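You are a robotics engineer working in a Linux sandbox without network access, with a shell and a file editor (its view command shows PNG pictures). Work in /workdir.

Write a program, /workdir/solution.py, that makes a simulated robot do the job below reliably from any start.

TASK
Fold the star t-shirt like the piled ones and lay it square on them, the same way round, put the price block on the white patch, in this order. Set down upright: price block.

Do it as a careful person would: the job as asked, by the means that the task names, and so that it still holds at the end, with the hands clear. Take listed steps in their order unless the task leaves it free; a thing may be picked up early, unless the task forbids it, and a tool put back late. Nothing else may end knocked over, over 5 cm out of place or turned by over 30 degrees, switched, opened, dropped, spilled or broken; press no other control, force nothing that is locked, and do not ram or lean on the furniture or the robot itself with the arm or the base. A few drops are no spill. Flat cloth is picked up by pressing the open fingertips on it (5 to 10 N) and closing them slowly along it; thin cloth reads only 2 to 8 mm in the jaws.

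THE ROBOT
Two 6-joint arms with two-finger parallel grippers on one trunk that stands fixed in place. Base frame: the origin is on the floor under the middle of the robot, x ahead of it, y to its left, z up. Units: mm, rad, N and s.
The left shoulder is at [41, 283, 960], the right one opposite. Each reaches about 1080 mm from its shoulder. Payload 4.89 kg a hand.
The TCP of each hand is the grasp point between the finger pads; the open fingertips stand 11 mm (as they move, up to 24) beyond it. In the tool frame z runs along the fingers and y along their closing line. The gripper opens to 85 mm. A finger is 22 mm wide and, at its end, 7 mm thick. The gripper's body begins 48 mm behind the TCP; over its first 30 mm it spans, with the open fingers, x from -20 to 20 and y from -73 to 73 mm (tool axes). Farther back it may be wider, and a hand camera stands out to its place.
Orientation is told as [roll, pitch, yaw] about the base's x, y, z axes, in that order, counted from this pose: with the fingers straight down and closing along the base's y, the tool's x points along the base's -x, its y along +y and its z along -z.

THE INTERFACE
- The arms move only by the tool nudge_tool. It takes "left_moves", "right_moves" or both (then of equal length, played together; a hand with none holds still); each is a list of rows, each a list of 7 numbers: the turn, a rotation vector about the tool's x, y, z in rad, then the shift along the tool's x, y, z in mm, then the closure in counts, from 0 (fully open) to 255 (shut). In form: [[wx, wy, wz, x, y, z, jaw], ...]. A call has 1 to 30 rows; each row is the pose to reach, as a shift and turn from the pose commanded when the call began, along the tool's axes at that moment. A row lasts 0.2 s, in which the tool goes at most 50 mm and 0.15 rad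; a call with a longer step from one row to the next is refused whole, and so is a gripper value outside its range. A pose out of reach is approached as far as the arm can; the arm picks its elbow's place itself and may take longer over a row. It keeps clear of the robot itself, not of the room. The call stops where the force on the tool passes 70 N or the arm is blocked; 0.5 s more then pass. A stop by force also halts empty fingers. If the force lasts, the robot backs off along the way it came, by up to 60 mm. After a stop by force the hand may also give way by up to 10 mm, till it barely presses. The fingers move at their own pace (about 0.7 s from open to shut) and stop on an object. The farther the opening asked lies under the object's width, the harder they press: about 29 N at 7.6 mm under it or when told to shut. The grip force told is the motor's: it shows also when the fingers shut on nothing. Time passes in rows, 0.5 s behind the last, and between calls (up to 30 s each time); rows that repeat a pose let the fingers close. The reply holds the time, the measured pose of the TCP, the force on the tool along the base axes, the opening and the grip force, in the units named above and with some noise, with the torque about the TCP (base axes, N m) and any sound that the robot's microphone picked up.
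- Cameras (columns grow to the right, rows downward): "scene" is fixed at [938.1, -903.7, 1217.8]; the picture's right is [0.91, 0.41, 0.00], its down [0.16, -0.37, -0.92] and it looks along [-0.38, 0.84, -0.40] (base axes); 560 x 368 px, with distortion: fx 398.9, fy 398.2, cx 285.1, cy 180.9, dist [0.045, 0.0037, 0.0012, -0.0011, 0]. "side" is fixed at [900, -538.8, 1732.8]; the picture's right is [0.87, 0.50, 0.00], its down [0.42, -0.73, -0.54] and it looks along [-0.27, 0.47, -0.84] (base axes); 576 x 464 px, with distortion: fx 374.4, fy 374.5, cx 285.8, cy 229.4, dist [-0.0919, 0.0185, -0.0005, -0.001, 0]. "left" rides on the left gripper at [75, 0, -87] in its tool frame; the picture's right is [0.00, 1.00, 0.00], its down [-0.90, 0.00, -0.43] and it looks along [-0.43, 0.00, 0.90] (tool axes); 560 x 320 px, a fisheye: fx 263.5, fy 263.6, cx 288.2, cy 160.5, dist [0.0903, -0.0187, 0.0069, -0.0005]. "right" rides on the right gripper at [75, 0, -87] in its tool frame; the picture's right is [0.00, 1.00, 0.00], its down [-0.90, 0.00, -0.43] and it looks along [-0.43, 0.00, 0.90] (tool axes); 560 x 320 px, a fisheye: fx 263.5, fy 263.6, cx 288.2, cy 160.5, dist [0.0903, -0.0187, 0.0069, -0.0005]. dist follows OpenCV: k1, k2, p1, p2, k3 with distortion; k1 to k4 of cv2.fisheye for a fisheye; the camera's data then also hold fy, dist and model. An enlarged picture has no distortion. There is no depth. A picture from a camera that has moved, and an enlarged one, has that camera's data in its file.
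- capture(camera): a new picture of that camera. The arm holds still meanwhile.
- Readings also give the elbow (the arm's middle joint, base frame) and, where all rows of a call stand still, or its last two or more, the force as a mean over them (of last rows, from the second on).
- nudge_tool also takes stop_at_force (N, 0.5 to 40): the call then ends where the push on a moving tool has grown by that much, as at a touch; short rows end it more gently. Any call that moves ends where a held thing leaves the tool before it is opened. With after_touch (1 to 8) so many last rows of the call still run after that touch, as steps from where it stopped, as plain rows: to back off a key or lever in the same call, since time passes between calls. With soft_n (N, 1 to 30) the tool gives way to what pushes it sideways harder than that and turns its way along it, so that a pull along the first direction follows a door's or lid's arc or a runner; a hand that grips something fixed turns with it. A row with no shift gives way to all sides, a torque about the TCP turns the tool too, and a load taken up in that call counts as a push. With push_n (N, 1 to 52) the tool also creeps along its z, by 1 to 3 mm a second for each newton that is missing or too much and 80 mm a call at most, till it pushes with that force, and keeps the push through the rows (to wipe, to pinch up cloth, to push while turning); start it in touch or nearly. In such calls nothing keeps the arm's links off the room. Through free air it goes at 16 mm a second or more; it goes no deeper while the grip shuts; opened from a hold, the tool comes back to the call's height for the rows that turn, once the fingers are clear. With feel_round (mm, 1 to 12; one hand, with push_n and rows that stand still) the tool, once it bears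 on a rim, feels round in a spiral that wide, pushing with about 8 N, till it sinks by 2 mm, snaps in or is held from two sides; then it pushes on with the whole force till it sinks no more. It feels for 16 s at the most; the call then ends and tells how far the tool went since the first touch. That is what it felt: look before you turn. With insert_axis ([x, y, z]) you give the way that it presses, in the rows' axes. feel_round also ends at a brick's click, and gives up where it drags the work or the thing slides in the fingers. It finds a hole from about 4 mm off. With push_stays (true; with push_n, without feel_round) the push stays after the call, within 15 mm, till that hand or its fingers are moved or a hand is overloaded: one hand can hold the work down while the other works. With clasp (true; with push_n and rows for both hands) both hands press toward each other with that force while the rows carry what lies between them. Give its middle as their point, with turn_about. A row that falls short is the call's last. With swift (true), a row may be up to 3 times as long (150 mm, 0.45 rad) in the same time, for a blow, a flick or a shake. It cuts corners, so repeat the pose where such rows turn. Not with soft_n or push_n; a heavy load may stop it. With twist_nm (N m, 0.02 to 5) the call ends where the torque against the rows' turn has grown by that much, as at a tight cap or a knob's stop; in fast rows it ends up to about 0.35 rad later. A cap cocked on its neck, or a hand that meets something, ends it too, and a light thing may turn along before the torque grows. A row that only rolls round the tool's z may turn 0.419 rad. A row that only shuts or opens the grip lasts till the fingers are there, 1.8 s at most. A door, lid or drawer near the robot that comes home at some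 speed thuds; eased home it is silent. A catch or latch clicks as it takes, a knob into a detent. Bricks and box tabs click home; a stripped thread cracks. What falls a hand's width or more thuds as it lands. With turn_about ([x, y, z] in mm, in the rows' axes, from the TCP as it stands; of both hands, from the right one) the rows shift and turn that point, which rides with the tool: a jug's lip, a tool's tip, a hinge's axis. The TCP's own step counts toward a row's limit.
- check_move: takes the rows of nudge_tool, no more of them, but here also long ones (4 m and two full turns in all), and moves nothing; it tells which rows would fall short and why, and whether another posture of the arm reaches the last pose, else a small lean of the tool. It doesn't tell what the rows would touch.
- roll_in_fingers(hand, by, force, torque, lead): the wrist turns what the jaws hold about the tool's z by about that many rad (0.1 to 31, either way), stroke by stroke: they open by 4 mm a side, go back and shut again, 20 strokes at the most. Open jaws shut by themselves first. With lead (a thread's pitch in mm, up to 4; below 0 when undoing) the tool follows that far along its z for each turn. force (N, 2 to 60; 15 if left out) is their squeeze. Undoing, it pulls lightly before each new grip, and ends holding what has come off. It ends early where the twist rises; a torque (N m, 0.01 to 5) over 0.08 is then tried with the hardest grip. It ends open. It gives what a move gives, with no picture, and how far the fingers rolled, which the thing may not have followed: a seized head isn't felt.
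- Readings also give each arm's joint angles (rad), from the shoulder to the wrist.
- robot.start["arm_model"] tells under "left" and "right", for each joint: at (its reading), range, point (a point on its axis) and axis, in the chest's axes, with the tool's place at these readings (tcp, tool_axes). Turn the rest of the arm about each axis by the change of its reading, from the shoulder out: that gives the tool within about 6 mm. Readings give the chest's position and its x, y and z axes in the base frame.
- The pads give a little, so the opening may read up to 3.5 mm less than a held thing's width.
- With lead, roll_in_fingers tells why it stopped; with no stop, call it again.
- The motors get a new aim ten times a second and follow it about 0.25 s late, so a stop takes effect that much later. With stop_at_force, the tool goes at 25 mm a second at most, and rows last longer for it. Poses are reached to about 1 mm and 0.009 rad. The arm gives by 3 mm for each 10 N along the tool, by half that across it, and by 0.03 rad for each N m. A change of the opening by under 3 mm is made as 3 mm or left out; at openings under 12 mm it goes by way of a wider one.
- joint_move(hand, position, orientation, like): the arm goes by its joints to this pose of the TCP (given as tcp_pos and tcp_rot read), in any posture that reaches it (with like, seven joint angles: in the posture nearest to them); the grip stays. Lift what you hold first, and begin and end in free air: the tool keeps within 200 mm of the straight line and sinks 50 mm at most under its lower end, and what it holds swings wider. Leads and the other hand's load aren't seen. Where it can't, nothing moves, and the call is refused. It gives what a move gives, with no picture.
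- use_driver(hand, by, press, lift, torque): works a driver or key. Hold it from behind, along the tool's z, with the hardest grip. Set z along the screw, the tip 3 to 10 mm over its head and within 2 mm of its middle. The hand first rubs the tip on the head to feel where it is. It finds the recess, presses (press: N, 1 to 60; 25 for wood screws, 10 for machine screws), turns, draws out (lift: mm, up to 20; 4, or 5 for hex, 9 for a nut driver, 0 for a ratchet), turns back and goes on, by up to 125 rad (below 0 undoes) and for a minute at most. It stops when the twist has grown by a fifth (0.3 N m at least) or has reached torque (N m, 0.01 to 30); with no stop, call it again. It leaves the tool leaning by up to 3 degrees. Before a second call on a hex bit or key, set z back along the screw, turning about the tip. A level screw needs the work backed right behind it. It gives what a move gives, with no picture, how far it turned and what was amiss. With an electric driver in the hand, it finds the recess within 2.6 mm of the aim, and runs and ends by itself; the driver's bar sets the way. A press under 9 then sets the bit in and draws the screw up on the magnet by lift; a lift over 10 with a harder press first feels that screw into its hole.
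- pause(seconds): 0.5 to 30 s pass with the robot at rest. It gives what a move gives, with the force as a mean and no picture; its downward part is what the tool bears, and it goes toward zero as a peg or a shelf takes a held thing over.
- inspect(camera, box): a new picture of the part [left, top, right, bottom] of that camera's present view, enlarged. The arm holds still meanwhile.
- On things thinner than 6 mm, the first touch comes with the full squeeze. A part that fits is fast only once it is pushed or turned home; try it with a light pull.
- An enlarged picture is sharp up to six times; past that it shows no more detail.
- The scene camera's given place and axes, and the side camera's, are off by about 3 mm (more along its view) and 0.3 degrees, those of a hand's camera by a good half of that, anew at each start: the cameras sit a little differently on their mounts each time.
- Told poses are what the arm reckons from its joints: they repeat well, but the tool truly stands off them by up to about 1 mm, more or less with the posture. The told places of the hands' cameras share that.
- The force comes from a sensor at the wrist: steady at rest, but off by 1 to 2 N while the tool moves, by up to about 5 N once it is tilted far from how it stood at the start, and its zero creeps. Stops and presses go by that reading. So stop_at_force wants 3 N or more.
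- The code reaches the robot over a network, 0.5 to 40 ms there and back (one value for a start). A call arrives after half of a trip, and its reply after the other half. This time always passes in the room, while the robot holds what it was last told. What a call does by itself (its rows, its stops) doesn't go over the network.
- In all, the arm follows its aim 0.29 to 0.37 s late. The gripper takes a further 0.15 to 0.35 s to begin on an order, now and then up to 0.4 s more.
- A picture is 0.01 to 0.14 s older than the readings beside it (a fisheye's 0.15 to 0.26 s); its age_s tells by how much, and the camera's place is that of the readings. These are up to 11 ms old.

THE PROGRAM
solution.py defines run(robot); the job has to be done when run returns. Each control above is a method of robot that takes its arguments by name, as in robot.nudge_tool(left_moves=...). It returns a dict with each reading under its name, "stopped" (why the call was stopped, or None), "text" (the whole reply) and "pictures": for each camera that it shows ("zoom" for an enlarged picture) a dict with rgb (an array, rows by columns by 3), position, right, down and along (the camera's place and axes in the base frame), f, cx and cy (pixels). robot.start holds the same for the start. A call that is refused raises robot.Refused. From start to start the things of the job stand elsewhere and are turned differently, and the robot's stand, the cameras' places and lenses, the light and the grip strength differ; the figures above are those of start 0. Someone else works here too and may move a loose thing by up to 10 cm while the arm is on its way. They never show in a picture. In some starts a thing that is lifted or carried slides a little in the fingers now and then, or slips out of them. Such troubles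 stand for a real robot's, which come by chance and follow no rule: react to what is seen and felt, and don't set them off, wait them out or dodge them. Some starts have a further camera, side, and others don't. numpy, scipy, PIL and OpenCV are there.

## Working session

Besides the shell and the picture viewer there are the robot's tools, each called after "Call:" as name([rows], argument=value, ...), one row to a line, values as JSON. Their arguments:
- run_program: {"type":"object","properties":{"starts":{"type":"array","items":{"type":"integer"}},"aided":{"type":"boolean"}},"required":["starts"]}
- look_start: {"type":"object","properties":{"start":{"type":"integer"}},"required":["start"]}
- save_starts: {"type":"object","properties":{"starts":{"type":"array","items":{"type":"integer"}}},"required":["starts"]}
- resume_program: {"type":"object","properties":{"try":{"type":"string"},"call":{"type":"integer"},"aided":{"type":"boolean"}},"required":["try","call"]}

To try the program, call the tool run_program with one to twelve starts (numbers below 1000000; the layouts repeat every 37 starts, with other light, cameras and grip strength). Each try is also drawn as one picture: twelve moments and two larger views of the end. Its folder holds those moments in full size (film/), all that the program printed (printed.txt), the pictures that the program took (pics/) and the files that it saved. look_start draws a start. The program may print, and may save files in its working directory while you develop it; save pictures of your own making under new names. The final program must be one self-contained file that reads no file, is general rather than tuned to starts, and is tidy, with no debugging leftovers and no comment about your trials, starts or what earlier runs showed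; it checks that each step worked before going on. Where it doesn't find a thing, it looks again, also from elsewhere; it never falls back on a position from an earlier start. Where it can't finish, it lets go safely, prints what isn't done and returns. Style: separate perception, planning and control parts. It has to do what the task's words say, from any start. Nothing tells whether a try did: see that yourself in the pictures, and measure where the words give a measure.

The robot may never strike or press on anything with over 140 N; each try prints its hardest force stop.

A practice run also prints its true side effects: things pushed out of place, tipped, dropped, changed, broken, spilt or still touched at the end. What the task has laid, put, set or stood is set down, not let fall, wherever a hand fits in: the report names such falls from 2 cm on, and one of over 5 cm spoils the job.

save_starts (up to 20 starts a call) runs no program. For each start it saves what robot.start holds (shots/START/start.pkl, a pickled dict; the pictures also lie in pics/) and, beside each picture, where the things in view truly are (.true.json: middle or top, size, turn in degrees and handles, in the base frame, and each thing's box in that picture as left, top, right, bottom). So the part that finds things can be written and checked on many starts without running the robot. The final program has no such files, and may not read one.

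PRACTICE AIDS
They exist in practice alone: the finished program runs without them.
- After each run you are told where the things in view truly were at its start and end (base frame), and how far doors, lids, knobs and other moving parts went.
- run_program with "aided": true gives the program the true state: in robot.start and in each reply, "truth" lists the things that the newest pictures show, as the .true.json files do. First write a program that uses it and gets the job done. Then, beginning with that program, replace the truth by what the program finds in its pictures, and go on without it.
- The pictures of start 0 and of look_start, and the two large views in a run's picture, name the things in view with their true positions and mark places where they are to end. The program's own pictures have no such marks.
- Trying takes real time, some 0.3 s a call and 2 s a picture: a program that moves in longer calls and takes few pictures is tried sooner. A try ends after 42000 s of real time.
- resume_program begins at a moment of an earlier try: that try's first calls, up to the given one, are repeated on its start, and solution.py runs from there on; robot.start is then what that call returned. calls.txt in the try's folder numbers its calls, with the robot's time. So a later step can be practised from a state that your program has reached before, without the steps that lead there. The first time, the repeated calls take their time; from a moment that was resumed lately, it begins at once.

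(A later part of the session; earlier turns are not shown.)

```bash
cd /workdir; cat dev/f1_geom.py; cat dev/f2_see.py
```

```text
"""Folds the star t-shirt onto the pile, then sets the price block on the white patch.

The tub is slid aside to make room. The shirt is passed from hand to hand by its lowest tips till
the hands hold two opposite corners, laid down askew, taken by a shoulder and the hem corner below
it, and spread chest up. It is doubled at the waist, pinched on the line of one side fold, and laid
on the pile in a to-and-fro stroke that turns both sides under, and its folds are pressed flat.
Where an arm's reach needs it, the board with the pile is pushed along the table meanwhile.
The board and the tub go back to their places before the block is set on the patch.

Lengths are in mm and angles in rad. A bearing is an angle about the vertical, from the base's x.
"""
import cv2
import numpy as np
from scipy import ndimage, optimize
from scipy.spatial.transform import Rotation

HANDS = ("left", "right")
OTHER = {"left": "right", "right": "left"}
SIDE = {"left": 1, "right": -1}
UP = np.array([0.0, 0.0, 1.0])
FINGERS_DOWN = np.diag([-1.0, 1.0, -1.0])
JAW_WIDTH, PAD_HALF_WIDTH = 85.0, 11.0
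CAMERA_IN_TOOL, CAMERA_SLANT = np.array([75.0, 0.0, -87.0]), 0.445

# Sizes of the things, along u and v of their frames, and their heights.
BOARD_SIZE, PATCH_SIZE, BLOCK_SIZE, TUB_SIZE = np.array([[335, 240], [45, 80], [26, 52], [217, 267]])
BOARD_HEIGHT, BLOCK_HEIGHT, TUB_HEIGHT = 8.0, 30.0, 80.0
PATCH_TO_BOARD, PATCH_TO_PILE = 137.0, 170.0

# The shirt's frame lies midway between the collar's tips, with u towards the collar.
# Half of its outline runs from the middle of the neck round to the middle of the hem.
HALF_OUTLINE = [(-13, 0), (-10, 28), (0, 54), (-15, 73), (-25, 100), (-51, 155), (-68, 185), (-113, 253),
                (-198, 201), (-187, 163), (-440, 159), (-440, 0)]
NECK, CUFF, HEM = 1, 8, 11
SHIRT_LENGTH, SHIRT_HALF_WIDTH, STAR_DEPTH, STAR_RADIUS = 440.0, 160.0, 161.0, 57.0


class Trouble(Exception):
    """A step did not work out."""


# --------------------------------------------------------------------------
# Geometry
# --------------------------------------------------------------------------

def unit(v):
    return np.asarray(v, float) / (np.linalg.norm(v) + 1e-12)


def dist(a, b):
    return float(np.linalg.norm(np.subtract(a, b)))


def turn(vector):
    """Rotation matrix of a rotation vector."""
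    return cv2.Rodrigues(np.asarray(vector, float))[0]


def rotvec(matrix):
    return Rotation.from_matrix(matrix).as_rotvec()


def wrap(angle, period=2 * np.pi):
    return (angle + period / 2) % period - period / 2


def bearing(v):
    return float(np.arctan2(v[1], v[0]))


def heading(angle):
    return np.array([np.cos(angle), np.sin(angle), 0.0])


def at_height(p, z):
    return np.array([p[0], p[1], z], float)


def tool_frame(direction, tilt=0.0):
    """Fingers leaning by tilt towards the bearing direction, with the jaws closing level across it."""
    return turn(UP * direction) @ turn([0, -tilt, 0]) @ FINGERS_DOWN


def tip_reach(gap):
    """How far the fingertips stand beyond the TCP at an opening."""
    return 11.0 + 13.0 * (1 - (gap / JAW_WIDTH) ** 1.7)


class Frame:
    """A level frame: u runs along its bearing, v to the left of that, z up."""

    def __init__(self, origin, angle):
        self.origin, self.angle = np.array(origin, float), float(angle)
        self.u, self.v = heading(angle), heading(angle + np.pi / 2)

    def point(self, u, v, z=0.0):
        return self.origin + u * self.u + v * self.v + z * UP

    def local(self, p):
        d = np.asarray(p, float) - self.origin
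        return np.stack([d @ self.u, d @ self.v], -1)

    def at(self, u, v, angle=0.0):
        """The frame with its origin at (u, v) of this one, turned by angle."""
        return Frame(self.point(u, v), self.angle + angle)

    def under(self, p, angle=0.0):
        return self.at(*self.local(p), angle)

    def beyond(self, p, size):
        """How far points lie outside a rectangle of that size about the origin; below zero inside it."""
        return (np.abs(self.local(p)) - size / 2).max(-1)


class Kinematics:
    """One arm's joints, to tell beforehand whether a pose can be reached."""

    JOINTS = [0, 1, 3, 4, 5, 6]

    def __init__(self, model, chest):
        self.rest = np.array(model["at"])[self.JOINTS]
        self.limits = np.array(model["range"])[self.JOINTS] + [0.08, -0.08]
        self.limits[2, 0] = 0.25  # the elbow stays a little bent
        self.points = np.array(model["point"])[self.JOINTS] + chest
        self.axes = np.array([unit(a) for a in model["axis"]])[self.JOINTS]
        self.tcp = np.array(model["tcp"]) + chest
        self.tool = Rotation.from_matrix(np.array(model["tool_axes"]).T).as_matrix()
        self.base = self.points[0]

    def forward(self, q):
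        rot, shift, points, axes = np.eye(3), np.zeros(3), [], []
        for point, axis, angle in zip(self.points, self.axes, q - self.rest):
            points.append(rot @ point + shift)
            axes.append(rot @ axis)
            step = turn(axis * angle)
            shift = rot @ (point - step @ point) + shift
            rot = rot @ step
        return rot @ self.tcp + shift, rot @ self.tool, np.array(points), np.array(axes)

    def solve(self, p, rot):
        """Joint angles for a pose, or None."""
        q = self.rest.copy()
        for _ in range(40):
            now, now_rot, points, axes = self.forward(q)
            error = np.r_[(p - now) / 300, cv2.Rodrigues(rot @ now_rot.T)[0].ravel()]
            if np.abs(error).max() < 2e-3:
                return q
            jac = np.vstack([np.cross(axes, now - points).T / 300, axes.T])
            step = jac.T @ np.linalg.solve(jac @ jac.T + 1e-3 * np.eye(6), error)
            q = np.clip(q + step * min(1, 0.5 / np.abs(step).max()), *self.limits.T)
        return None

    def reaches(self, p, rot):
        """Whether a pose can be reached with a little to spare."""
        return self.solve(p + 6 * heading(self.outward(p)), rot) is not None

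    def outward(self, p):
        """Bearing from the arm's base to a point."""
        return bearing(p - self.base)

    def radius(self, p):
        return np.linalg.norm((p - self.base)[..., :2], axis=-1)


# --------------------------------------------------------------------------
# Perception
# --------------------------------------------------------------------------

BLUE, DEEP_BLUE = 0.15, 0.22


def project(pic, points):
    """Pixels (column, row) of points in a hand camera's picture, fisheye or enlarged."""
    d = np.asarray(points, float) - pic["position"]
    x, y, z = d @ pic["right"], d @ pic["down"], d @ pic["along"]
    if pic.get("model") == "fisheye":
        r = np.hypot(x, y) + 1e-9
        t = np.minimum(np.arctan2(r, z), 1.5)
        scale = t * np.polyval([*pic["dist"][::-1], 1], t**2) / r
    else:
        scale = 1 / np.maximum(z, 1e-3)
    pixels = np.stack([pic["cx"] + pic["f"] * x * scale, pic["cy"] + pic.get("fy", pic["f"]) * y * scale], -1)
    return np.clip(pixels, -1e4, 1e4)


def ray(pic, pixel):
    """The direction through a pixel of a fisheye picture."""
    lens = np.array([[pic["f"], 0, pic["cx"]], [0, pic["fy"], pic["cy"]], [0, 0, 1]])
    x, y = cv2.fisheye.undistortPoints(np.array([[pixel]], float), lens, np.array(pic["dist"], float)).ravel()
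    return unit(np.array([x, y, 1]) @ [pic["right"], pic["down"], pic["along"]])


def triangulate(pics, directions):
    """Where rays from the pictures' cameras meet, or None if they pass each other."""
    across = [np.eye(3) - np.outer(d, d) for d in directions]
    point = np.linalg.solve(sum(across), sum(m @ pic["position"] for m, pic in zip(across, pics)))
    miss = max(np.linalg.norm(m @ (point - pic["position"])) for m, pic in zip(across, pics))
    return point if miss < 15 else None


def blueness(rgb):
    rgb = cv2.GaussianBlur(rgb.astype(np.float32), (0, 0), 1.0)
    return (rgb[..., 2] - rgb[..., 0]) / (rgb[..., 2] + rgb[..., 0] + 20)


def largest(mask, structure=None):
    """The largest connected part of a mask."""
    labels, count = ndimage.label(mask, structure)
    return labels == np.bincount(labels.ravel())[1:].argmax() + 1 if count else mask


def resample(line, step=3.0):
    """Evenly spaced points along a line of complex points."""
    run = np.r_[0, np.cumsum(np.abs(np.diff(line)))]
    at = np.arange(0, run[-1], step)
    return np.interp(at, run, line.real) + 1j * np.interp(at, run, line.imag)


def outline(first, last):
    """A stretch of the shirt's outline between two corners; those on its right side count below zero."""
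    half = np.array([complex(*p) for p in HALF_OUTLINE])
    return resample(np.r_[half[:0:-1].conj(), half][HEM + first:HEM + last + 1])


class TopView:
    """A picture redrawn to scale at the height z of a frame; rows run along its u, columns along its v."""

    def __init__(self, pic, frame, u_range, v_range, z=0.0, step=1.5):
        self.frame, self.step = frame, step
        self.u, self.v = np.meshgrid(np.arange(*u_range, step), np.arange(*v_range, step), indexing="ij")
        self.points = frame.point(self.u[..., None], self.v[..., None])
        pixels = project(pic, self.points + z * UP).astype(np.float32)
        self.rgb = cv2.remap(pic["rgb"], pixels[..., 0], pixels[..., 1], cv2.INTER_LINEAR)
        self.seen = ((pixels >= 0) & (pixels <= np.array(pic["rgb"].shape[1::-1]) - 1)).all(-1)

    def sample(self, image, points):
        """An image's values at complex points (u + iv)."""
        cells = [(points.real - self.u[0, 0]) / self.step, (points.imag - self.v[0, 0]) / self.step]
        return ndimage.map_coordinates(image, cells, order=1, mode="nearest")


class Silhouette:
    """The largest stretch of blue cloth in a top view, or in a part of it."""

    def __init__(self, view, within=True):
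        blue = ndimage.binary_opening((blueness(view.rgb) > BLUE) & within, iterations=2)
        self.view, self.mask = view, ndimage.binary_fill_holes(largest(blue))
        self.area = self.mask.sum() * view.step**2
        inner, outer = (ndimage.distance_transform_edt(m) for m in (self.mask, ~self.mask))
        self.depth = ndimage.gaussian_filter(inner - outer, 0.8) * view.step

    def middle(self):
        return self.view.points[self.mask].mean(0)

    def rim(self):
        """The boundary as complex points (u + iv), anticlockwise."""
        if self.area < 2000:
            raise Trouble("no shirt is in view")
        cells = cv2.findContours(self.mask.astype(np.uint8), cv2.RETR_EXTERNAL, cv2.CHAIN_APPROX_NONE)[0][0][:, 0]
        rim = ndimage.gaussian_filter1d((self.view.u + 1j * self.view.v)[cells[:, 1], cells[:, 0]], 1.5, mode="wrap")
        return resample(rim if np.sum((rim.conj() * np.roll(rim, -1)).imag) > 0 else rim[::-1])

    def rim_in(self, frame):
        rim = self.rim()[:, None]
        return frame.local(self.view.frame.point(rim.real, rim.imag))

    def fit(self, shape, about):
        """The frame near the bearing about in which a stretch of outline lies best on the rim, and the share that does."""
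        rim, middle = self.rim(), shape.mean()
        stretches = rim[(np.arange(len(rim))[:, None] + np.arange(len(shape))) % len(rim)]
        centres = stretches.mean(1)

        def gaps(x):
            return self.view.sample(self.depth, x[0] + 1j * x[1] + np.exp(1j * x[2]) * (shape - middle))

        guesses = np.stack([centres.real, centres.imag, np.angle(stretches @ (shape - middle).conj())])
        cost = np.minimum(np.abs(gaps(guesses[..., None])), 15).mean(1)
        swing = np.abs(wrap(self.view.frame.angle + guesses[2] - about))
        cost[swing > max(0.5, swing.min())] = np.inf
        lows = np.flatnonzero(np.isfinite(cost) & (cost == ndimage.minimum_filter1d(cost, 9, mode="wrap")))
        best = min((optimize.least_squares(gaps, guesses[:, i], loss="cauchy", f_scale=2.5, x_scale=[1, 1, 0.01])
                    for i in lows[np.argsort(cost[lows])[:5]]), key=lambda fit: fit.cost)
        u, v, angle = best.x
        origin = u + 1j * v - np.exp(1j * angle) * middle
        return self.view.frame.at(origin.real, origin.imag, angle), np.mean(np.abs(best.fun) < 5)


def find_star(view, about):
    """The shirt's frame as told by the star on its chest, near the bearing about, or None."""
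    tint, cells = blueness(view.rgb), view.u + 1j * view.v
    printed = np.clip((DEEP_BLUE - tint) / 0.14, 0, 1)
    on_cloth = ndimage.uniform_filter(printed, int(130 / view.step)) < 0.55
    core = np.where(on_cloth, ndimage.gaussian_filter(tint, 6 / view.step), 1)
    yellow = np.clip(core.min() + 0.2 - tint, 0, None) * (np.abs(cells - cells.flat[core.argmin()]) < 25)
    if core.min() > 0 or not yellow.any():
        return None
    middle = np.average(cells, weights=yellow)
    weight = printed * (np.abs(cells - middle) < STAR_RADIUS - 9)
    five_points = np.sum(weight * (cells - middle)**5) / np.sum(weight * np.abs(cells - middle)**5)
    if abs(five_points) < 0.45:
        return None
    angle = about + wrap(view.frame.angle + np.angle(five_points) / 5 - about, 0.4 * np.pi)
    return view.frame.at(middle.real, middle.imag, angle - view.frame.angle).at(STAR_DEPTH, 0)


def shows_print(silhouette):
    """Whether any of the star shows on the cloth."""
    view = silhouette.view
    return np.sum((blueness(view.rgb) < 0.1) & (silhouette.depth > 10)) * view.step**2 > 20


def lowest_tip(pics, top, floor, slant, step=4.0):
    """The lowest tip of the shirt that hangs from top, carved from level pictures, or None.

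    A tip counts as lower by slant for each mm that it is nearer to the last camera."""
    across = np.arange(-180, 181, step)
    heights = np.arange(floor, top[2] - 120, step)
    grid = np.stack(np.meshgrid(top[0] + across, top[1] + across, heights, indexing="ij"), -1)
    cells = np.arange(grid.size // 3)
    for pic in pics:
        blue = blueness(pic["rgb"]) > DEEP_BLUE
        openings = cv2.GaussianBlur(pic["rgb"], (0, 0), 1.0).max(-1) < 35
        cloth = ndimage.binary_dilation(blue, iterations=30, mask=blue | openings)
        swaying = ndimage.maximum_filter1d(cloth, 9, axis=1)
        pixels = project(pic, grid.reshape(-1, 3)[cells])
        cells = cells[ndimage.map_coordinates(swaying, pixels.T[::-1], order=0)]
    solid = np.zeros(grid.shape[:3], bool)
    solid.flat[cells] = True
    body = largest(solid, np.ones((3, 3, 3)))
    if body.sum() * step**3 < 2e4:
        return None
    points = grid[body]
    score = points[:, 2] + slant * points @ heading(bearing(top - pics[-1]["position"]))
    near = np.linalg.norm(points - points[score.argmin()], axis=1) < 50
    tip = np.average(points[near], 0, np.exp((score.min() - score[near]) / 2))
    return at_height(tip, points[np.linalg.norm(points - tip, axis=1) < 14, 2].min())


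def against_ring(depth):
    inside, ring = depth > 0, (depth <= 0) & (depth > -9)
    return inside / inside.sum() - ring / ring.sum()


def along_outline(depth):
    line = np.exp(-(depth / 2.5)**2)
    return line / line.sum()


def find_rectangle(view, size, layers, least, rounding=0.0, within=True):
    """The frame of the rectangle that fits a top view best, or None if its score is under least.

    A layer is an image with a function that weighs its cells by their depth in the rectangle."""
    reach = int((np.hypot(*size) / 2 + 10) / view.step)
    span = np.arange(-reach, reach + 1) * view.step

    def scores(angle):
        cells = (span[:, None] + 1j * span) * np.exp(-1j * angle)
        a, b = np.abs(cells.real) - size[0] / 2 + rounding, np.abs(cells.imag) - size[1] / 2 + rounding
        depth = rounding - np.hypot(np.maximum(a, 0), np.maximum(b, 0)) - np.minimum(np.maximum(a, b), 0)
        total = sum(cv2.filter2D(image.astype(np.float32), -1, weigh(depth), borderType=cv2.BORDER_REPLICATE)
                    for image, weigh in layers)
        return total * (view.seen & within)

    angle = 0.0
    for turns in np.linspace(-np.pi / 2, np.pi / 2, 40), np.linspace(-0.06, 0.06, 9):
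        angle = max(angle + turns, key=lambda a: scores(a).max())
    score = scores(angle)
    best = score.argmax()
    return view.frame.at(view.u.flat[best], view.v.flat[best], angle) if score.max() > least else None


def find_patch(view):
    """The white patch's frame, or None."""
    white = np.log(view.rgb.min(-1) + 20.0) - np.abs(blueness(view.rgb))
    white[~view.seen] = np.median(white)
    return find_rectangle(view, PATCH_SIZE, [(white, against_ring)], 0.5)


def find_tub(view):
    """The frame of the tub, which is paler than the wood and whose rim shows as a thin white line, or None."""
    white, tint = np.log(view.rgb.min(-1) + 20.0), blueness(view.rgb)
    thin = np.minimum((white - ndimage.grey_opening(white, int(11 / view.step) | 1)) / 0.1, 1)
    pale = np.clip((tint - np.percentile(tint[view.seen], 25)) / 0.06, 0, 1)
    seen = ndimage.binary_erosion(view.seen, iterations=4)
    return find_rectangle(view, TUB_SIZE, [(thin * seen, along_outline), (pale * seen, against_ring)], 0.6, 18)


def find_block(view):
    """The frame of the price block, whose top is redder than what is around it and sharply edged, or None."""
    light = np.log(cv2.GaussianBlur(view.rgb.astype(np.float32), (0, 0), 1.0 / view.step) + 10)
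    warmth = light[..., 0] - light[..., 2]
    wood = np.median(warmth[warmth >= min(0.1, warmth.max())])
    on_board = ndimage.binary_fill_holes((warmth < 0.5 * wood) & view.seen)
    lit = light[..., 0] > ndimage.maximum_filter(light[..., 0], int(30 / view.step)) - 0.7
    redder = np.clip((warmth - wood * np.where(on_board, 0.2, 1)) / 0.12, 0, 1) * lit
    slope = np.linalg.norm(np.gradient(light, view.step, axis=(0, 1)), axis=0).max(-1)
    free = view.seen & ~ndimage.binary_fill_holes(blueness(view.rgb) > BLUE)
    layers = [(redder, against_ring), (np.minimum(slope / 0.03, 1), along_outline)]
    return find_rectangle(view, BLOCK_SIZE, layers, 1.3, 2, ndimage.binary_erosion(free, iterations=int(20 / view.step)))


def find_edge(view):
    """The frame whose v axis is the last long straight edge as u grows, where the table begins, or None."""
    change = ndimage.gaussian_filter(np.log(view.rgb + 10.0), (3 / view.step, 6 / view.step, 0), order=(1, 0, 0))
    inside = ndimage.binary_erosion(view.seen, iterations=8, border_value=1)
    sharpness = np.linalg.norm(change, axis=-1) / view.step * inside
    middle, slopes = view.v[0].mean(), np.arange(-0.2, 0.2, 0.005)
    scores = np.array([np.percentile(view.sample(sharpness, view.u + slope * (view.v - middle) + 1j * view.v), 30, 1)
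                       for slope in slopes])
    best = scores.max(0)
    peaks = np.flatnonzero((best == ndimage.maximum_filter1d(best, 21)) & (best > max(0.02, 0.5 * best.max())))
    if not peaks.size:
        return None
    return view.frame.at(view.u[peaks[-1], 0], middle, -np.arctan(slopes[scores[:, peaks[-1]].argmax()]))


def find_board(pics):
    """From two high pictures: the frame that points from the white patch to the star on the pile, and how
    much higher that star lies. None if they don't show both."""
    directions = []
    for pic in pics:
        blue = blueness(pic["rgb"]) > BLUE
        print_on_cloth = largest(ndimage.binary_fill_holes(blue) & ~blue)
        if print_on_cloth.sum() < 50:
            return None
        directions.append(ray(pic, ndimage.center_of_mass(print_on_cloth)[::-1]))
    star = triangulate(pics, directions)
    if star is None:
        return None
    patches = [find_patch(TopView(pic, Frame(star - 40 * UP, 0), (-190, 190), (-190, 190), step=2.0)) for pic in pics]
    if None in patches:
        return None
    patch = triangulate(pics, [unit(p.origin - pic["position"]) for p, pic in zip(patches, pics)])
    if patch is None or not 10 < star[2] - patch[2] < 70 or not 80 < dist(star, patch) < 170:
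        return None
    return Frame(patch, bearing(star - patch)), star[2] - patch[2]


def find_pile(view):
    """The pile's frame and size, and the frame of its top shirt, or None."""
    shirt = find_star(view, view.frame.angle)
    if shirt is None:
        return None
    rim = Silhouette(view).rim_in(shirt)
    return shirt.at(*(rim.max(0) + rim.min(0)) / 2), np.ptp(rim, axis=0), shirt


def find_doubled(rim):
    """From the doubled shirt's rim in its own frame: u of the waist fold and of the open end, both on its right side.

    None if it is not evenly doubled."""
    edge = rim[(rim[:, 0] < -185) & (np.abs(rim[:, 1]) < 110)]
    if len(edge) < 50 or rim[np.abs(rim[:, 1]) < 100, 0].max() > 12:
        return None
    slope, waist = np.polyfit(edge[:, 1], edge[:, 0], 1)
    if abs(slope) > 0.15 or abs(waist + SHIRT_LENGTH / 2) > 25:
        return None
    return waist + slope * SIDE_FOLD, rim[np.abs(rim[:, 1] + 112) < 11, 0].max(initial=-SHIRT_LENGTH)


def misfit(view, site):
    """By how much the top shirt sticks out past the pile or lies off the place of the one below it."""
    shirt = find_star(view, site.pile.angle)
    if shirt is None:
        return np.inf
    overhang = (np.abs(Silhouette(view).rim_in(site.pile)) - site.pile_size / 2).max()
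    offsets = [site.pile_shirt.local(shirt.point(u, 0)) - [u, 0] for u in (0, -site.pile_size[0])]
    return max(overhang, np.abs(offsets).max())
```

```bash
cd /workdir; cat dev/z_dev.py dev/x1.py dev/sum.sh dev/grid.py
```

```text
# ---- development hooks ----
import time, pickle, os, traceback, builtins
_log=open('log.txt','w',buffering=1); _T0=time.time(); _N=[0]; _J=[None]
def LOG(*a): _log.write(' '.join(str(np.round(x,1).tolist() if isinstance(x,np.ndarray) else round(float(x),2) if isinstance(x,float) else x) for x in a)+'\n')
def print(*a): LOG('!!',*a); builtins.print(*[str(x)[:150] for x in a])
def START(): return int(os.getcwd().split('start')[-1].split('_')[0])
def SAVE(tag,**kw):
    os.makedirs('d',exist_ok=True); _N[0]+=1
    def pack(x):
        if isinstance(x,dict): return {k:(cv2.imencode('.png',v)[1].tobytes() if k=='rgb' else pack(v)) for k,v in x.items()}
        if isinstance(x,(list,tuple)): return [pack(v) for v in x]
        if isinstance(x,Frame): return {'origin':x.origin,'angle':x.angle}
        return x
    pickle.dump(pack(kw),open(f'd/{_N[0]:03d}_{tag}.pkl','wb'))
def STAR(rig): return next((t for t in rig.state.get('truth') or [] if 'star' in t['name']),None)
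def _wrap(owner,name,after=None,before=None):
    f=owner[name] if isinstance(owner,dict) else getattr(owner,name)
    def g(*a,**k):
        if before: before(*a,**k)
        r=f(*a,**k)
        if after:
            try: after(r,*a,**k)
            except Exception: LOG('hook',name,traceback.format_exc()[-200:])
        return r
    owner.__setitem__(name,g) if isinstance(owner,dict) else setattr(owner,name,g)
def _trace(s,rig,control,**k):
    if control=='nudge_tool':
        hs=[h for h in HANDS if h+'_moves' in k]
        LOG(f"   t={s['t']} r={time.time()-_T0:.0f} n={len(k[hs[0]+'_moves'])}",*[f"{h[0]}:{np.round(s[h+'_tcp_pos']).astype(int).tolist()} F{s[h+'_wrist_force']} gap {s[h+'_finger_gap']}" for h in hs],(s['stopped'] or '')[:90],s['text'][max(0,s['text'].find('short')-100):][:250] if 'short' in s.get('text','') else '')
    if control=='check_move' and 'short' in s['text']: LOG('   check',s['text'][:160])
    if control=='inspect': rig.ZOOM=s['pictures']['zoom']
    if control=='capture': rig.WHOLE=s['pictures'][k['camera']]; rig.TRUTH=s.get('truth')
_wrap(Rig,'_call',_trace)
_STAGE=['']
def _stage(n):
    def b(job,*a,**k): _STAGE[0]=n; _J[0]=job; LOG('==',n)
    _wrap(Job,n,before=b)
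for _n in 'survey make_room slide_board put_down return_tub pick_up take_corners lay_askew lay_flat double_up lay_on_pile smooth place_block withdraw'.split(): _stage(_n)
def _looked(view,job,hand,frame,ur,vr,z=0.0,step=1.5,swing=0.0):
    rig=job.rig; T=job.site.table; SAVE(_STAGE[0],pic=rig.ZOOM,frame=frame,ur=ur,vr=vr,z=z,step=step,truth=rig.TRUTH,T=T)
    t=STAR(rig)
    if t and _STAGE[0] in('lay_flat','double_up','lay_on_pile'): LOG('   truth',np.round(T.local(np.array(t['own_corners']+[t['neck']]))).astype(int).tolist(),t['lies_open'],'top',t['top_z']-740)
_wrap(Job,'look',_looked)
def _fr(F): return None if F is None else (np.round(F.origin).astype(int).tolist(),round(float(np.degrees(F.angle)),1))
def _sought(r,job,what,*a): LOG('seek',what,_fr(r) if isinstance(r,Frame) else [_fr(x) if isinstance(x,Frame) else np.round(x).tolist() if np.size(x)<3 else '' for x in r] if isinstance(r,tuple) else r if isinstance(r,float) else '')
_wrap(Job,'seek',_sought)
_wrap(Rig,'feel_height',lambda r,*a:LOG('height',r))
_G=globals()
_wrap(_G,'find_board',lambda r,pics:(SAVE('board',pics=pics),LOG('board',r and (_fr(r[0]),round(r[1])))))
def _tip(r,pics,top,floor,slant):
    if len(pics)==3 or r is None:
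        rig=_J[0].rig; t=STAR(rig); SAVE('hang',pics=pics,top=top,truth=t,tip=r)
        if r is None: return LOG('TIP none')
        if t: oc=np.array(t['own_corners']); i=int(np.linalg.norm(oc-r,axis=1).argmin()); LOG('TIP',i,r-oc[i],round(dist(top,r)),(top[2]-oc[:,2]))
        else: LOG('TIP ?',round(dist(top,r)))
_wrap(_G,'lowest_tip',_tip)
_wrap(Silhouette,'fit',lambda r,*a:LOG('fit',float(r[1]),_fr(r[0])))
_wrap(_G,'waist_pinches',lambda r,T,S,rim:LOG('flat hem',rim[np.abs(rim[:,1])<60,0].min(),[S.local(p.point) for p in r.values()]))
_wrap(_G,'find_doubled',lambda r,rim:LOG('half waist',r and np.array(r),'top',rim[np.abs(rim[:,1])<100,0].max(),'end',rim[np.abs(rim[:,1]+112)<11,0].max(),'b',rim[:,1].min(),rim[:,1].max()))
_wrap(_G,'shows_print',lambda r,s:LOG('flat chest' if r else 'flat BACK'))
_wrap(Rig,'pinch',lambda r,rig,ps:LOG('pinch',r,{h:round(float(p.tilt),2) for h,p in ps.items()}))
_wrap(Rig,'first_clear',lambda r,rig,c:LOG('tilts',{h:round(float(np.arccos(-w[-1][1][2,2])),2) for h,w in r.items()}))
def _misfit(r,view,site):
    rig=_J[0].rig; P=site.pile; S=find_star(view,P.angle); rim=Silhouette(view).rim_in(P); t=STAR(rig)
    LOG('PILED',float(r),'star',S and site.pile_shirt.local(S.point(-161,0))+[161,0],S and float(np.degrees(S.angle-P.angle)),'rim',rim.min(0),rim.max(0))
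    if t:
        LOG('PILED truth',np.round(P.local(np.array(t['corners']))).astype(int).tolist(),t.get('size'),'top',t['top_z']-P.origin[2],'neck',P.local(t['neck']),'own',np.round(P.local(np.array(t['own_corners']))).astype(int).tolist(),'pile',[(np.round(P.local(x['centre'])).tolist(),round(x['yaw']+90-np.degrees(P.angle))) for x in rig.state['truth'] if 'folded' in x['name']])
    SAVE('piled',pic=rig.ZOOM,frame=P,ur=(-140,140),vr=(-140,140),z=25,step=1.5,truth=t,T=site.table)
    box=[P.point(a,b,c) for a in(-125,125) for b in(-105,105) for c in(-45,45)]
    SNAP('end',box)
    if SIDES:
        for tag,d in(('near',0),('right',1.35)):
            rot=tool_frame(P.angle+d,0.75); cam=P.point(0,0,160)-330*heading(P.angle+d)
            try: rig.move({'right':[(cam-rot@CAMERA_IN_TOOL,rot,85)]},rest=1); SAVE(tag,pic=rig.enlarge('right',box))
            except Trouble as e: LOG('side view',e)
SIDES=True
_wrap(_G,'misfit',_misfit)
def SNAP(tag,pts,cam='scene'):
    robot=_J[0].rig.robot; v=robot.capture(camera=cam)['pictures'][cam]; px=project(v,pts); size=np.array(v['rgb'].shape[1::-1])
    low=np.clip(px.min(0)-10,0,size-30); high=np.clip(px.max(0)+10,low+30,size)
    SAVE(tag,pic=robot.inspect(camera=cam,box=[int(x) for x in(*low,*high)])['pictures']['zoom'])
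_run=run
def run(robot):
    try:
        if 'EXPERIMENT' in _G: EXPERIMENT()
        _run(robot)
    except Exception: print(traceback.format_exc()[-140:]); LOG(traceback.format_exc())

def EXPERIMENT():
    global PASSES, LAYS, SIDES
    PASSES, LAYS = 6, 2
    L=START()%37
    mode={0:'H1',11:'H1',17:'H1',7:'H2',23:'H2',10:('lay_flat','right',2),16:('lay_flat','left',2),33:('double_up','right',2),35:('lay_on_pile','left',2)}.get(L,'P')
    once=[True]; n=[0]
    def first():
        r=once[0]; once[0]=False; return r
    def cap_before(rig,control,**k):
        if rig.state['t']>{'pick_up':345,'lay_on_pile':400}.get(_STAGE[0],999): raise RuntimeError('cap')
    _wrap(Rig,'_call',before=cap_before)
    if mode=='P':
        g=_G['misfit']; _G['misfit']=lambda v,s:g(v,s)+(40 if _STAGE[0]=='smooth' and first() else 0)
    if mode in('H1','H2'):
        def drop(job,hand):
            if (mode=='H1' or hand=='left') and first(): job.rig.move({OTHER[hand]:[(None,None,60)]},rest=5)
        _wrap(Job,'take_lowest',before=drop)
    if isinstance(mode,tuple):
        c=Rig.carry
        def carry(rig,ways,*a,**k):
            c(rig,ways,*a,**k)
            if _STAGE[0]==mode[0] and len(ways)==2 and rig.tip('left')[2]>900 and first():
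                rig.move({mode[1]:[(None,None,30)]},rest=3); rig.shut(mode[1]); rig.move({mode[1]:[(None,None,30)]}); raise Trouble('FORCED slip')
        Rig.carry=carry
    sm=Job.smooth
    def smooth(job):
        rig,P=job.rig,job.site.pile
        def look(): _STAGE[0]='x'; job.seek("the pile", lambda view: misfit(view, job.site), "right", P, (-140, 140), (-120, 120), 25)
        def across():
            way=[]
            for u,v,a in(45,-76,1),(-60,-76,1),(-95,0,0),(-60,76,1),(45,76,1),(-45,35,1):
                p,rot,g=lean(job.arms['right'],P.point(u,v,10),tool_frame(P.angle+a*np.pi/2),gap=48.)
                way+=[(p+z*UP,rot,g) for z in(50,50,10,0,0,0,0,50,50)]
            rig.move({'right':way})
        look(); steps=[lambda:sm(job),across][::1 if START()%2 else -1]
        steps[0](); look(); steps[1](); _STAGE[0]='smooth'
    Job.smooth=smooth
#!/bin/bash
cd /workdir/runs; for d in $1_*; do s=${d##*start}; echo -n "$s L$((${s%%_*}%37)): "; grep -E "^(!!|TIP|fit|pinch F|flat|half|PILED [0-9i]|tilts|Trace)" $d/log.txt | sed -E "s/TIP ([0-9?]) (\[[^]]*\] )?([0-9]+).*/T\1:\3/; s/fit ([0-9.]+).*/f\1/; s/flat hem ([-0-9]+).*/hem\1/; s/The shirt is taken up anew: //; s/a move ended early: //; s/'left': //; s/'right': //; s/tilts //; s/; the commanded.*//; s/ b -.*//; s/half waist //" | cut -c1-90 | tr '\n' ';' | cut -c1-${2:-900}; echo; done
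# grid.py RUN STARTS TAGS W [COLS]; tag, tag:first or tag:all (default last)
import sys; sys.path.insert(0,'/workdir/dev')
from lib import *
run=sys.argv[1]; starts=sys.argv[2].split(','); tags=sys.argv[3].split(','); w=int(sys.argv[4]) if len(sys.argv)>4 else 300
ims=[]
if starts==['all']: starts=sorted((d.split('start')[1] for d in glob.glob(f'/workdir/runs/{run}_*')),key=lambda s:int(s.split('_')[0]))
for s in starts:
    for tag in tags:
        tag,*how=tag.split(':'); fs=G(f'{run}_start{s}',tag)
        if not fs:
            if how!=['all']: ims.append(np.zeros((w*2//3,w,3),np.uint8))
            continue
        fs=fs if how==['all'] else fs[:1] if how==['first'] else [fs[int(how[0])]] if how else fs[-1:]
        ims+=[tile(f,w) for f in fs]
show(ims,int(sys.argv[5]) if len(sys.argv)>5 else len(tags),w)
```

View /workdir/tmp/s.jpg

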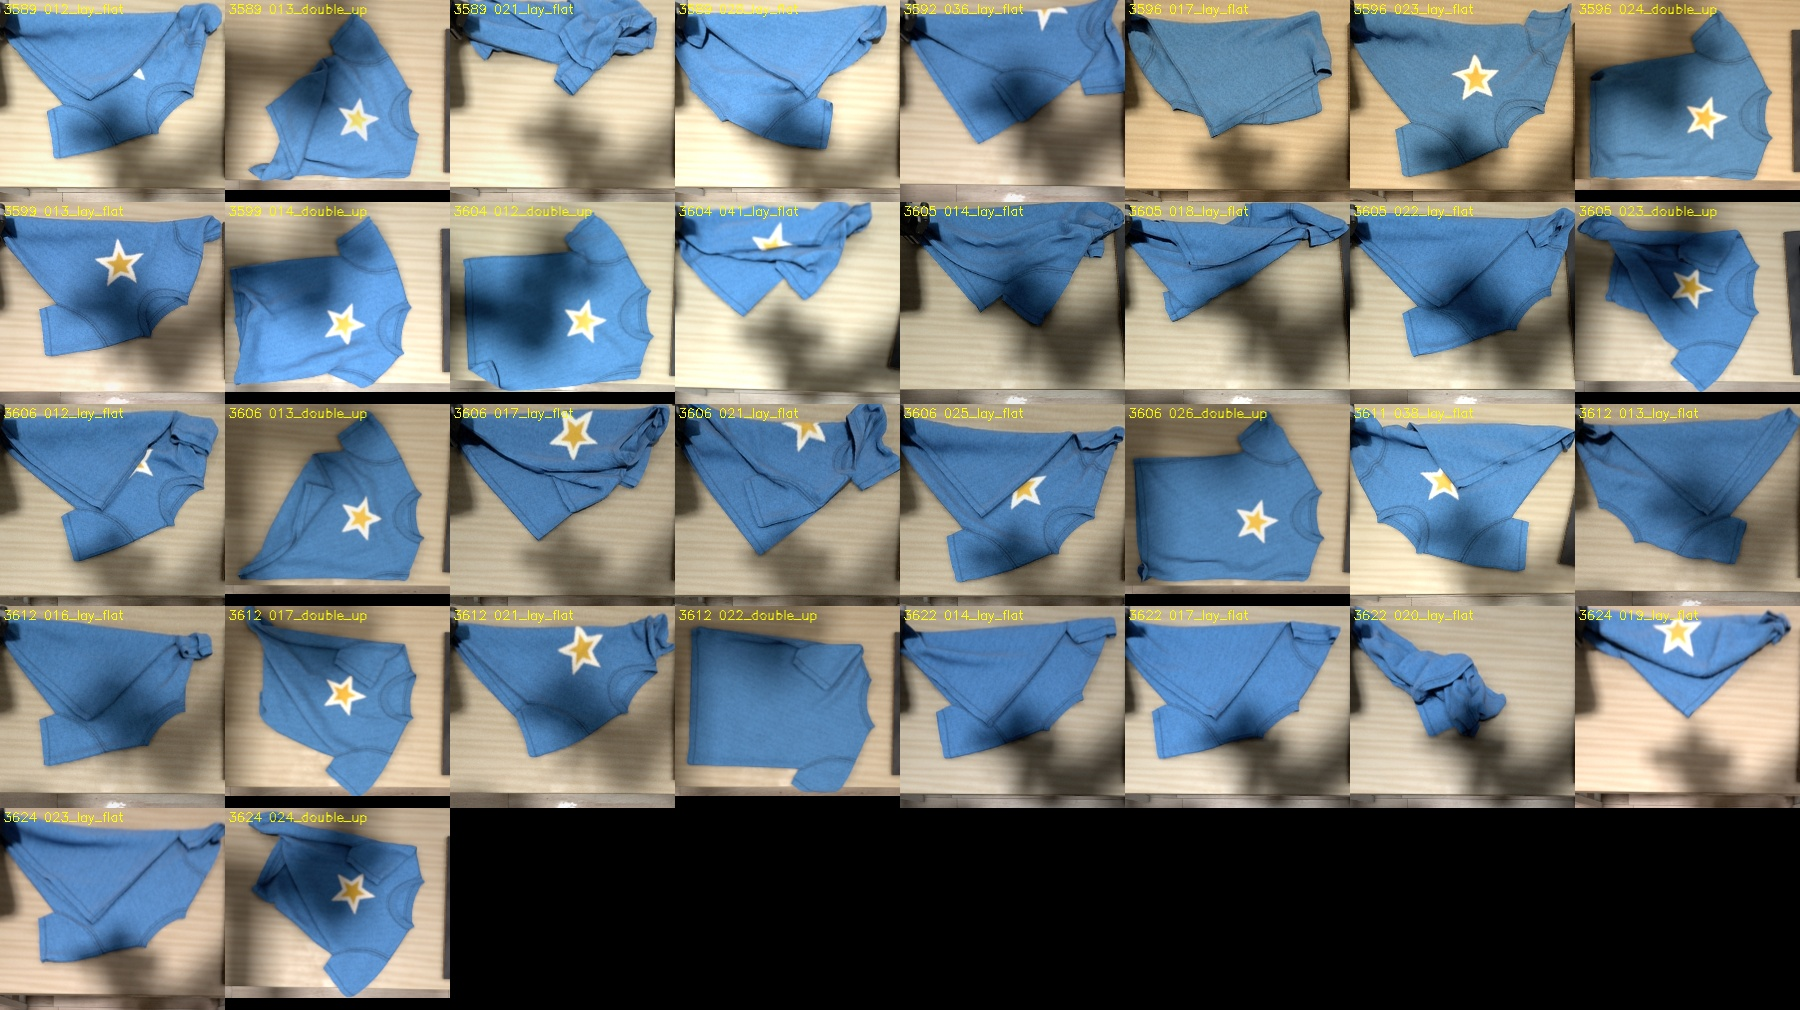

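```bash
cd /workdir; dev/sum.sh 027 1400; cat dev/lib.py; cat tmp/t_face.py
```

```text
3589 L0: !! the shirt slipped out of a hand.;T3:357;T1:415;{0.2};f0.96;f0.72;flat chest;!! the shirt does not lie flat.;T2:379;T1:367;!! stopped in row 10 (left hand): the held thing left the tool;T1:367;T3:422;T3:383;T0:378;{0.2};f0.67;f0.55;!! it does not hang by the right corners.;T1:226;T3:403;T3:404;T3:402;T3:402;{0.2};f0.55;f0.9;!! it does not hang by the right corners.;!! RuntimeError('cap');Traceback (most recent call last):;

3592 L3: T3:260;T1:450;{0.14};f1.0;f0.71;flat chest;hem-430;{0.0, 0.0};[-218.8, -3.5] top -0.84 end -3.52;{0.3, 0.1};{0.73, 0.3};PILED 17.75 star [-0.7, -8.5] 1.14 rim [-107.5, -101.0] [110.9, 107.3];PILED 16.36 star [-2.5, -4.8] 1.84 rim [-107.5, -104.0] [103.7, 106.0];PILED 14.9 star [-6.0, 0.7] 1.47 rim [-107.5, -104.0] [103.4, 104.5];!! it lies 55 mm off the pile.;T1:444;T3:408;T1:393;{0.14};f0.89;f0.86;!! it does not hang by the right corners.;!! RuntimeError('cap');Traceback (most recent call last):;

3596 L7: T3:264;!! the shirt slipped out of a hand.;T3:174;TIP none;T2:211;TIP none;!! the fingers get no hold of the lowest tip.;T3:174;T3:416;{0.28};f0.53;f0.72;!! it does not hang by the right corners.;!! stopped in row 14 (left hand): the held thing left the tool;T3:205;T1:466;{0.28};f0.93;f0.69;flat chest;hem-428;{0.0, 0.1};[-223.3, -23.0] top -4.71 end -23.01;{0.3, 0.35};{0.3, 0.3};PILED 5.05 star [-0.1, 1.2] -0.83 rim [-110.5, -90.5] [112.8, 93.9];PILED 9.25 star [-0.6, 3.5] 0.24 rim [-113.2, -92.0] [107.4, 98.5];PILED 9.25 star [-1.4, 4.6] 0.01 rim [-113.5, -92.0] [106.1, 98.5];!! The price block: the load slipped out of a hand.;

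3599 L10: T3:262;T1:458;{0.14};f1.0;f0.72;flat chest;!! FORCED slip.;T3:471;T1:439;{0.14};f0.98;f0.71;flat chest;hem-420;{0.0, 0.0};[-215.4, -5.7] top -3.36 end -5.73;{0.3, 0.1};{0.4, 0.3};PILED 37.09 star [-30.9, 4.3] 11.76 rim [-120.9, -110.0] [114.0, 112.0];PILED 32.58 star [-30.0, 6.7] 9.25 rim [-119.5, -114.4] [110.0, 110.4];PILED 32.17 star [-30.3, 7.3] 8.64 rim [-119.5, -114.5] [105.5, 110.0];!! it lies 32 mm off the pile.;!! RuntimeError('cap');Traceback (most recent call last):;

3600 L11: !! the shirt slipped out of a hand.;T3:281;T2:297;T2:279;T3:296;!! the fingers get no hold of the lowest tip.;T3:281;T2:298;T2:279;T3:296;!! the fingers get no hold of the lowest tip.;T2:284;T2:298;T2:278;T3:292;!! the fingers get no hold of the lowest tip.;T2:288;T2:298;T2:278;T3:292;!! the fingers get no hold of the lowest tip.;T2:288;T2:298;T2:278;T3:296;!! the fingers get no hold of the lowest tip.;!! Not done: folding the shirt, as it did not come out right.;!! Not done: placing the price block, which comes after the shirt.;

3604 L15: T3:262;T1:453;{0.2};f1.0;f0.71;flat chest;hem-435;{0.1, 0.0};[-226.4, -19.8] top -1.05 end -19.77;{0.3, 0.35};{0.5, 0.31};PILED 12.63 star [-6.1, -1.2] 0.23 rim [-122.5, -96.5] [106.2, 95.5];PILED 15.62 star [-6.5, 4.7] 1.79 rim [-125.5, -96.5] [101.3, 98.5];PILED 15.33 star [-7.0, 3.4] 1.36 rim [-125.2, -97.2] [102.7, 99.8];!! it lies 55 mm off the pile.;T2:303;T2:309;T2:298;T2:400;T0:415;T0:415;T0:414;{0.2};f0.71;f0.89;!! it does not hang by the right corners.;!! RuntimeError('cap');Traceback (most recent call last):;

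3605 L16: T3:259;T1:453;{0.14};f1.0;f0.63;flat chest;!! FORCED slip.;T0:464;T2:414;T0:349;{0.14};f0.78;f0.65;!! it does not hang by the right corners.;T2:359;T0:442;{0.14};f0.63;f0.7;!! it does not hang by the right corners.;T2:297;T0:435;{0.14};f0.98;f0.68;flat BACK;!! the shirt does not lie flat.;!! RuntimeError('cap');Traceback (most recent call last):;

3606 L17: !! the shirt slipped out of a hand.;T3:282;T1:458;{0.28};f0.97;f0.7;flat chest;!! the shirt does not lie flat.;T2:337;T1:404;{0.28};f0.77;f0.92;!! it does not hang by the right corners.;T3:274;T1:396;{0.28};f0.96;f0.94;!! it does not hang by the right corners.;T3:314;T1:460;{0.28};f1.0;f0.67;flat chest;hem-438;{0.0, 0.1};!! RuntimeError('cap');Traceback (most recent call last):;

3611 L22: T3:257;T1:450;{0.2};f1.0;f0.71;flat chest;hem-434;{0.1, 0.0};[-222.5, -32.1] top -0.91 end -32.1;{0.31, 0.35};{0.45, 0.3};PILED 28.34 star [4.5, -3.1] -9.01 rim [-114.9, -103.9] [109.2, 101.5];PILED 14.82 star [3.0, -1.3] -4.63 rim [-116.5, -104.0] [103.1, 104.2];PILED 16.54 star [3.2, 0.2] -4.42 rim [-115.9, -105.5] [102.5, 105.9];!! it lies 57 mm off the pile.;T2:287;T2:291;T2:290;T0:457;T2:451;{0.2};f0.74;f1.0;!! it does not hang by the right corners.;!! RuntimeError('cap');Traceback (most recent call last):;

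3612 L23: T3:254;!! the shirt slipped out of a hand.;T1:330;T3:435;{0.14};f0.66;f0.97;!! it does not hang by the right corners.;T0:471;{0.14};f0.9;f0.66;flat BACK;!! the shirt does not lie flat.;T3:376;T1:433;{0.14};f0.89;f0.62;flat BACK;!! the star is not to be seen.;pinch False {0.0};!! the fingers get no hold of the shirt.;!! RuntimeError('cap');Traceback (most recent call last):;

3622 L33: T3:253;T1:464;{0.2};f1.0;f0.62;flat chest;hem-432;{0.0, 0.0};!! FORCED slip.;T2:408;T0:442;{0.2};f0.97;f0.72;flat BACK;!! stopped in row 16 (right hand): the held thing left the tool;T2:448;T0:462;{0.2};f0.97;f0.59;flat BACK;!! stopped in row 17 (right hand): the held thing left the tool;T2:441;T0:428;{0.2};f0.62;f0.53;!! it does not hang by the right corners.;!! RuntimeError('cap');Traceback (most recent call last):;

3624 L35: T3:259;T1:452;{0.28};f0.98;f0.71;flat chest;hem-433;{0.0, 0.1};[-225.1, -23.5] top -1.78 end -23.53;{0.3, 0.35};!! FORCED slip.;T3:324;T3:324;T3:333;T1:427;T3:401;{0.28};f0.84;f0.72;!! it does not hang by the right corners.;T2:262;T0:449;{0.28};f0.96;f0.59;flat BACK;!! the shirt does not lie flat.;!! RuntimeError('cap');Traceback (most recent call last):;

import pickle,glob,os,sys,json
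import numpy as np,cv2
sys.path.insert(0,'/workdir/dev')
for f in('f1_geom.py','f2_see.py','f3_plan.py'): exec(open('/workdir/dev/'+f).read())
from sheet import sheet
def unpack(x):
    if isinstance(x,dict):
        if set(x)=={'origin','angle'}: return Frame(x['origin'],x['angle'])
        return {k:(cv2.imdecode(np.frombuffer(v,np.uint8),1) if k=='rgb' else unpack(v)) for k,v in x.items()}
    if isinstance(x,list): return [unpack(v) for v in x]
    return x
def LD(f): return unpack(pickle.load(open(f,'rb')))
def G(run,tag): return sorted(glob.glob(f'/workdir/runs/{run}/d/*_{tag}.pkl'),key=lambda f:(f.split('/')[3][:3],int(f.split('start')[1].split('/')[0].split('_')[0]),f))
def name(f): return f.split('/')[3].replace('_start','/')+' '+os.path.basename(f)[:-4]
def bgr(p,txt=None):
    im=np.ascontiguousarray((p['rgb'] if isinstance(p,dict) else p)[:,:,::-1])
    if txt: cv2.putText(im,txt,(3,13),0,0.42,(0,255,255),1)
    return im
def rectify(pic,T,ur,vr,z,res=1.5):
    U,V=np.meshgrid(np.arange(ur[1],ur[0],-res),np.arange(vr[1],vr[0],-res),indexing='ij')
    q=project(pic,T.origin+U[...,None]*T.u+V[...,None]*T.v+UP*z).astype(np.float32)
    return cv2.remap(pic['rgb'],q[...,0],q[...,1],cv2.INTER_LINEAR)
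def show(ims,cols,w): sheet(ims,'/workdir/tmp/s.jpg',cols,w,w)
def view_of(d):
    m=np.array([-20,20]); return TopView(d['pic'],d['frame'],d['ur']+m,d['vr']+m,d['z'],d['step'])
def truth(i):
    th={}
    for f in glob.glob(f'/workdir/shots/{i%37}/pics/*.true.json'):
        for t in json.load(open(f))['things']: th[t['name']]=t
    return th
def tile(f,w,gamma=1.0):
    d=LD(f)
    if 'frame' in d:
        m=np.array([-20,20]); ur,vr=d['ur']+m,d['vr']+m
        im=rectify(d['pic'],d['frame'],ur,vr,d['z'],max(vr[1]-vr[0],(ur[1]-ur[0])/1.0)/w)
    else:
        im=(d['pic'] if 'pic' in d else d['pics'][-1])['rgb']; k=min(w/im.shape[1],0.88*w/im.shape[0]); im=cv2.resize(im,None,fx=k,fy=k,interpolation=cv2.INTER_AREA)
    return bgr(im,name(f)[4:])
import sys; sys.path.insert(0,'/workdir/dev')
from lib import *
for run in sys.argv[1].split(','):
  for dd in sorted(glob.glob(f'/workdir/runs/{run}_*')):
    out=[]
    for f in sorted(glob.glob(dd+'/d/*.pkl')):
        tag=os.path.basename(f)[4:-4]
        if tag=='hang':
            d=pickle.load(open(f,'rb')); t=d['truth']
            if not t or d['tip'] is None: continue
            oc=np.array(t['own_corners']); taker='L' if d['pics'][-1]['position'][1]>d['top'][1] else 'R'
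            i=int(np.linalg.norm(oc-d['tip'],axis=1).argmin()); n=np.cross(oc[1]-oc[3],oc[2]-oc[0]); w=(oc[2]-oc[0])[:2]
            out.append(f"{taker}{i}:{np.degrees(bearing(n)):.0f}/{np.linalg.norm(w):.0f}")
        elif tag in('lay_askew','lay_flat'):
            d=LD(f); v=view_of(d); T=d['T']; s=Silhouette(v); _,sb=s.fit(outline(-8,-1),T.angle-2.43); _,sc=s.fit(outline(1,8),T.angle+2.43)
            out.append(f"[{sb:.2f} {sc:.2f}{' *' if find_star(v,0) else ''}]")
        elif tag in('piled','pick_up'): out.append(tag[:3])
    print(dd[-4:],' '.join(out))
```

```bash
cd /workdir; for d in runs/027_*; do echo $d; grep -E "^PILED truth" $d/log.txt | sed -E 's/own.*//' ; done; nproc; uptime
```

```text
runs/027_start3589
runs/027_start3592
PILED truth [[-72, 92], [-103, -83], [97, -89], [104, 73]] None top 51.86 neck [98.4, 1.3] 
PILED truth [[-93, 76], [-102, -84], [102, -92], [99, 77]] None top 43.86 neck [94.8, 5.6] 
PILED truth [[-87, 85], [-88, -99], [101, -94], [99, 79]] None top 38.86 neck [95.9, 6.5] 
runs/027_start3596
PILED truth [[-104, 60], [-108, -84], [108, -65], [101, 80]] None top 43.57 neck [105.9, 11.0] 
PILED truth [[-106, 62], [-109, -85], [85, -89], [90, 92]] None top 36.57 neck [104.1, 16.1] 
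PILED truth [[-106, 62], [-109, -84], [86, -90], [100, 82]] None top 36.57 neck [105.1, 16.0] 
runs/027_start3599
PILED truth [[-94, 98], [-92, -112], [95, -93], [107, 87]] None top 56.71 neck [69.2, 36.0] 
PILED truth [[-93, 103], [-92, -117], [93, -98], [102, 89]] None top 45.71 neck [67.3, 38.1] 
PILED truth [[-91, 105], [-96, -115], [92, -99], [103, 89]] None top 42.71 neck [67.3, 38.1] 
runs/027_start3600
runs/027_start3604
PILED truth [[-108, -89], [96, -84], [108, 63], [-95, 78]] None top 58.9 neck [100.9, 13.0] 
PILED truth [[-108, -90], [87, -91], [104, 72], [-114, 61]] None top 45.9 neck [98.1, 18.6] 
PILED truth [[-107, -92], [81, -97], [104, 70], [-114, 61]] None top 44.9 neck [99.5, 15.8] 
runs/027_start3605
runs/027_start3606
runs/027_start3611
PILED truth [[-105, -90], [82, -97], [100, 76], [-76, 99]] None top 55.38 neck [104.2, 1.4] 
PILED truth [[-102, -91], [80, -109], [101, 79], [-76, 101]] None top 37.38 neck [107.0, 2.8] 
PILED truth [[-100, -90], [80, -109], [101, 80], [-76, 103]] None top 36.38 neck [106.9, 3.8] 
runs/027_start3612
runs/027_start3622
runs/027_start3624
2
 19:57:26 up  8:19,  0 users,  load average: 0.02, 0.02, 0.00
```

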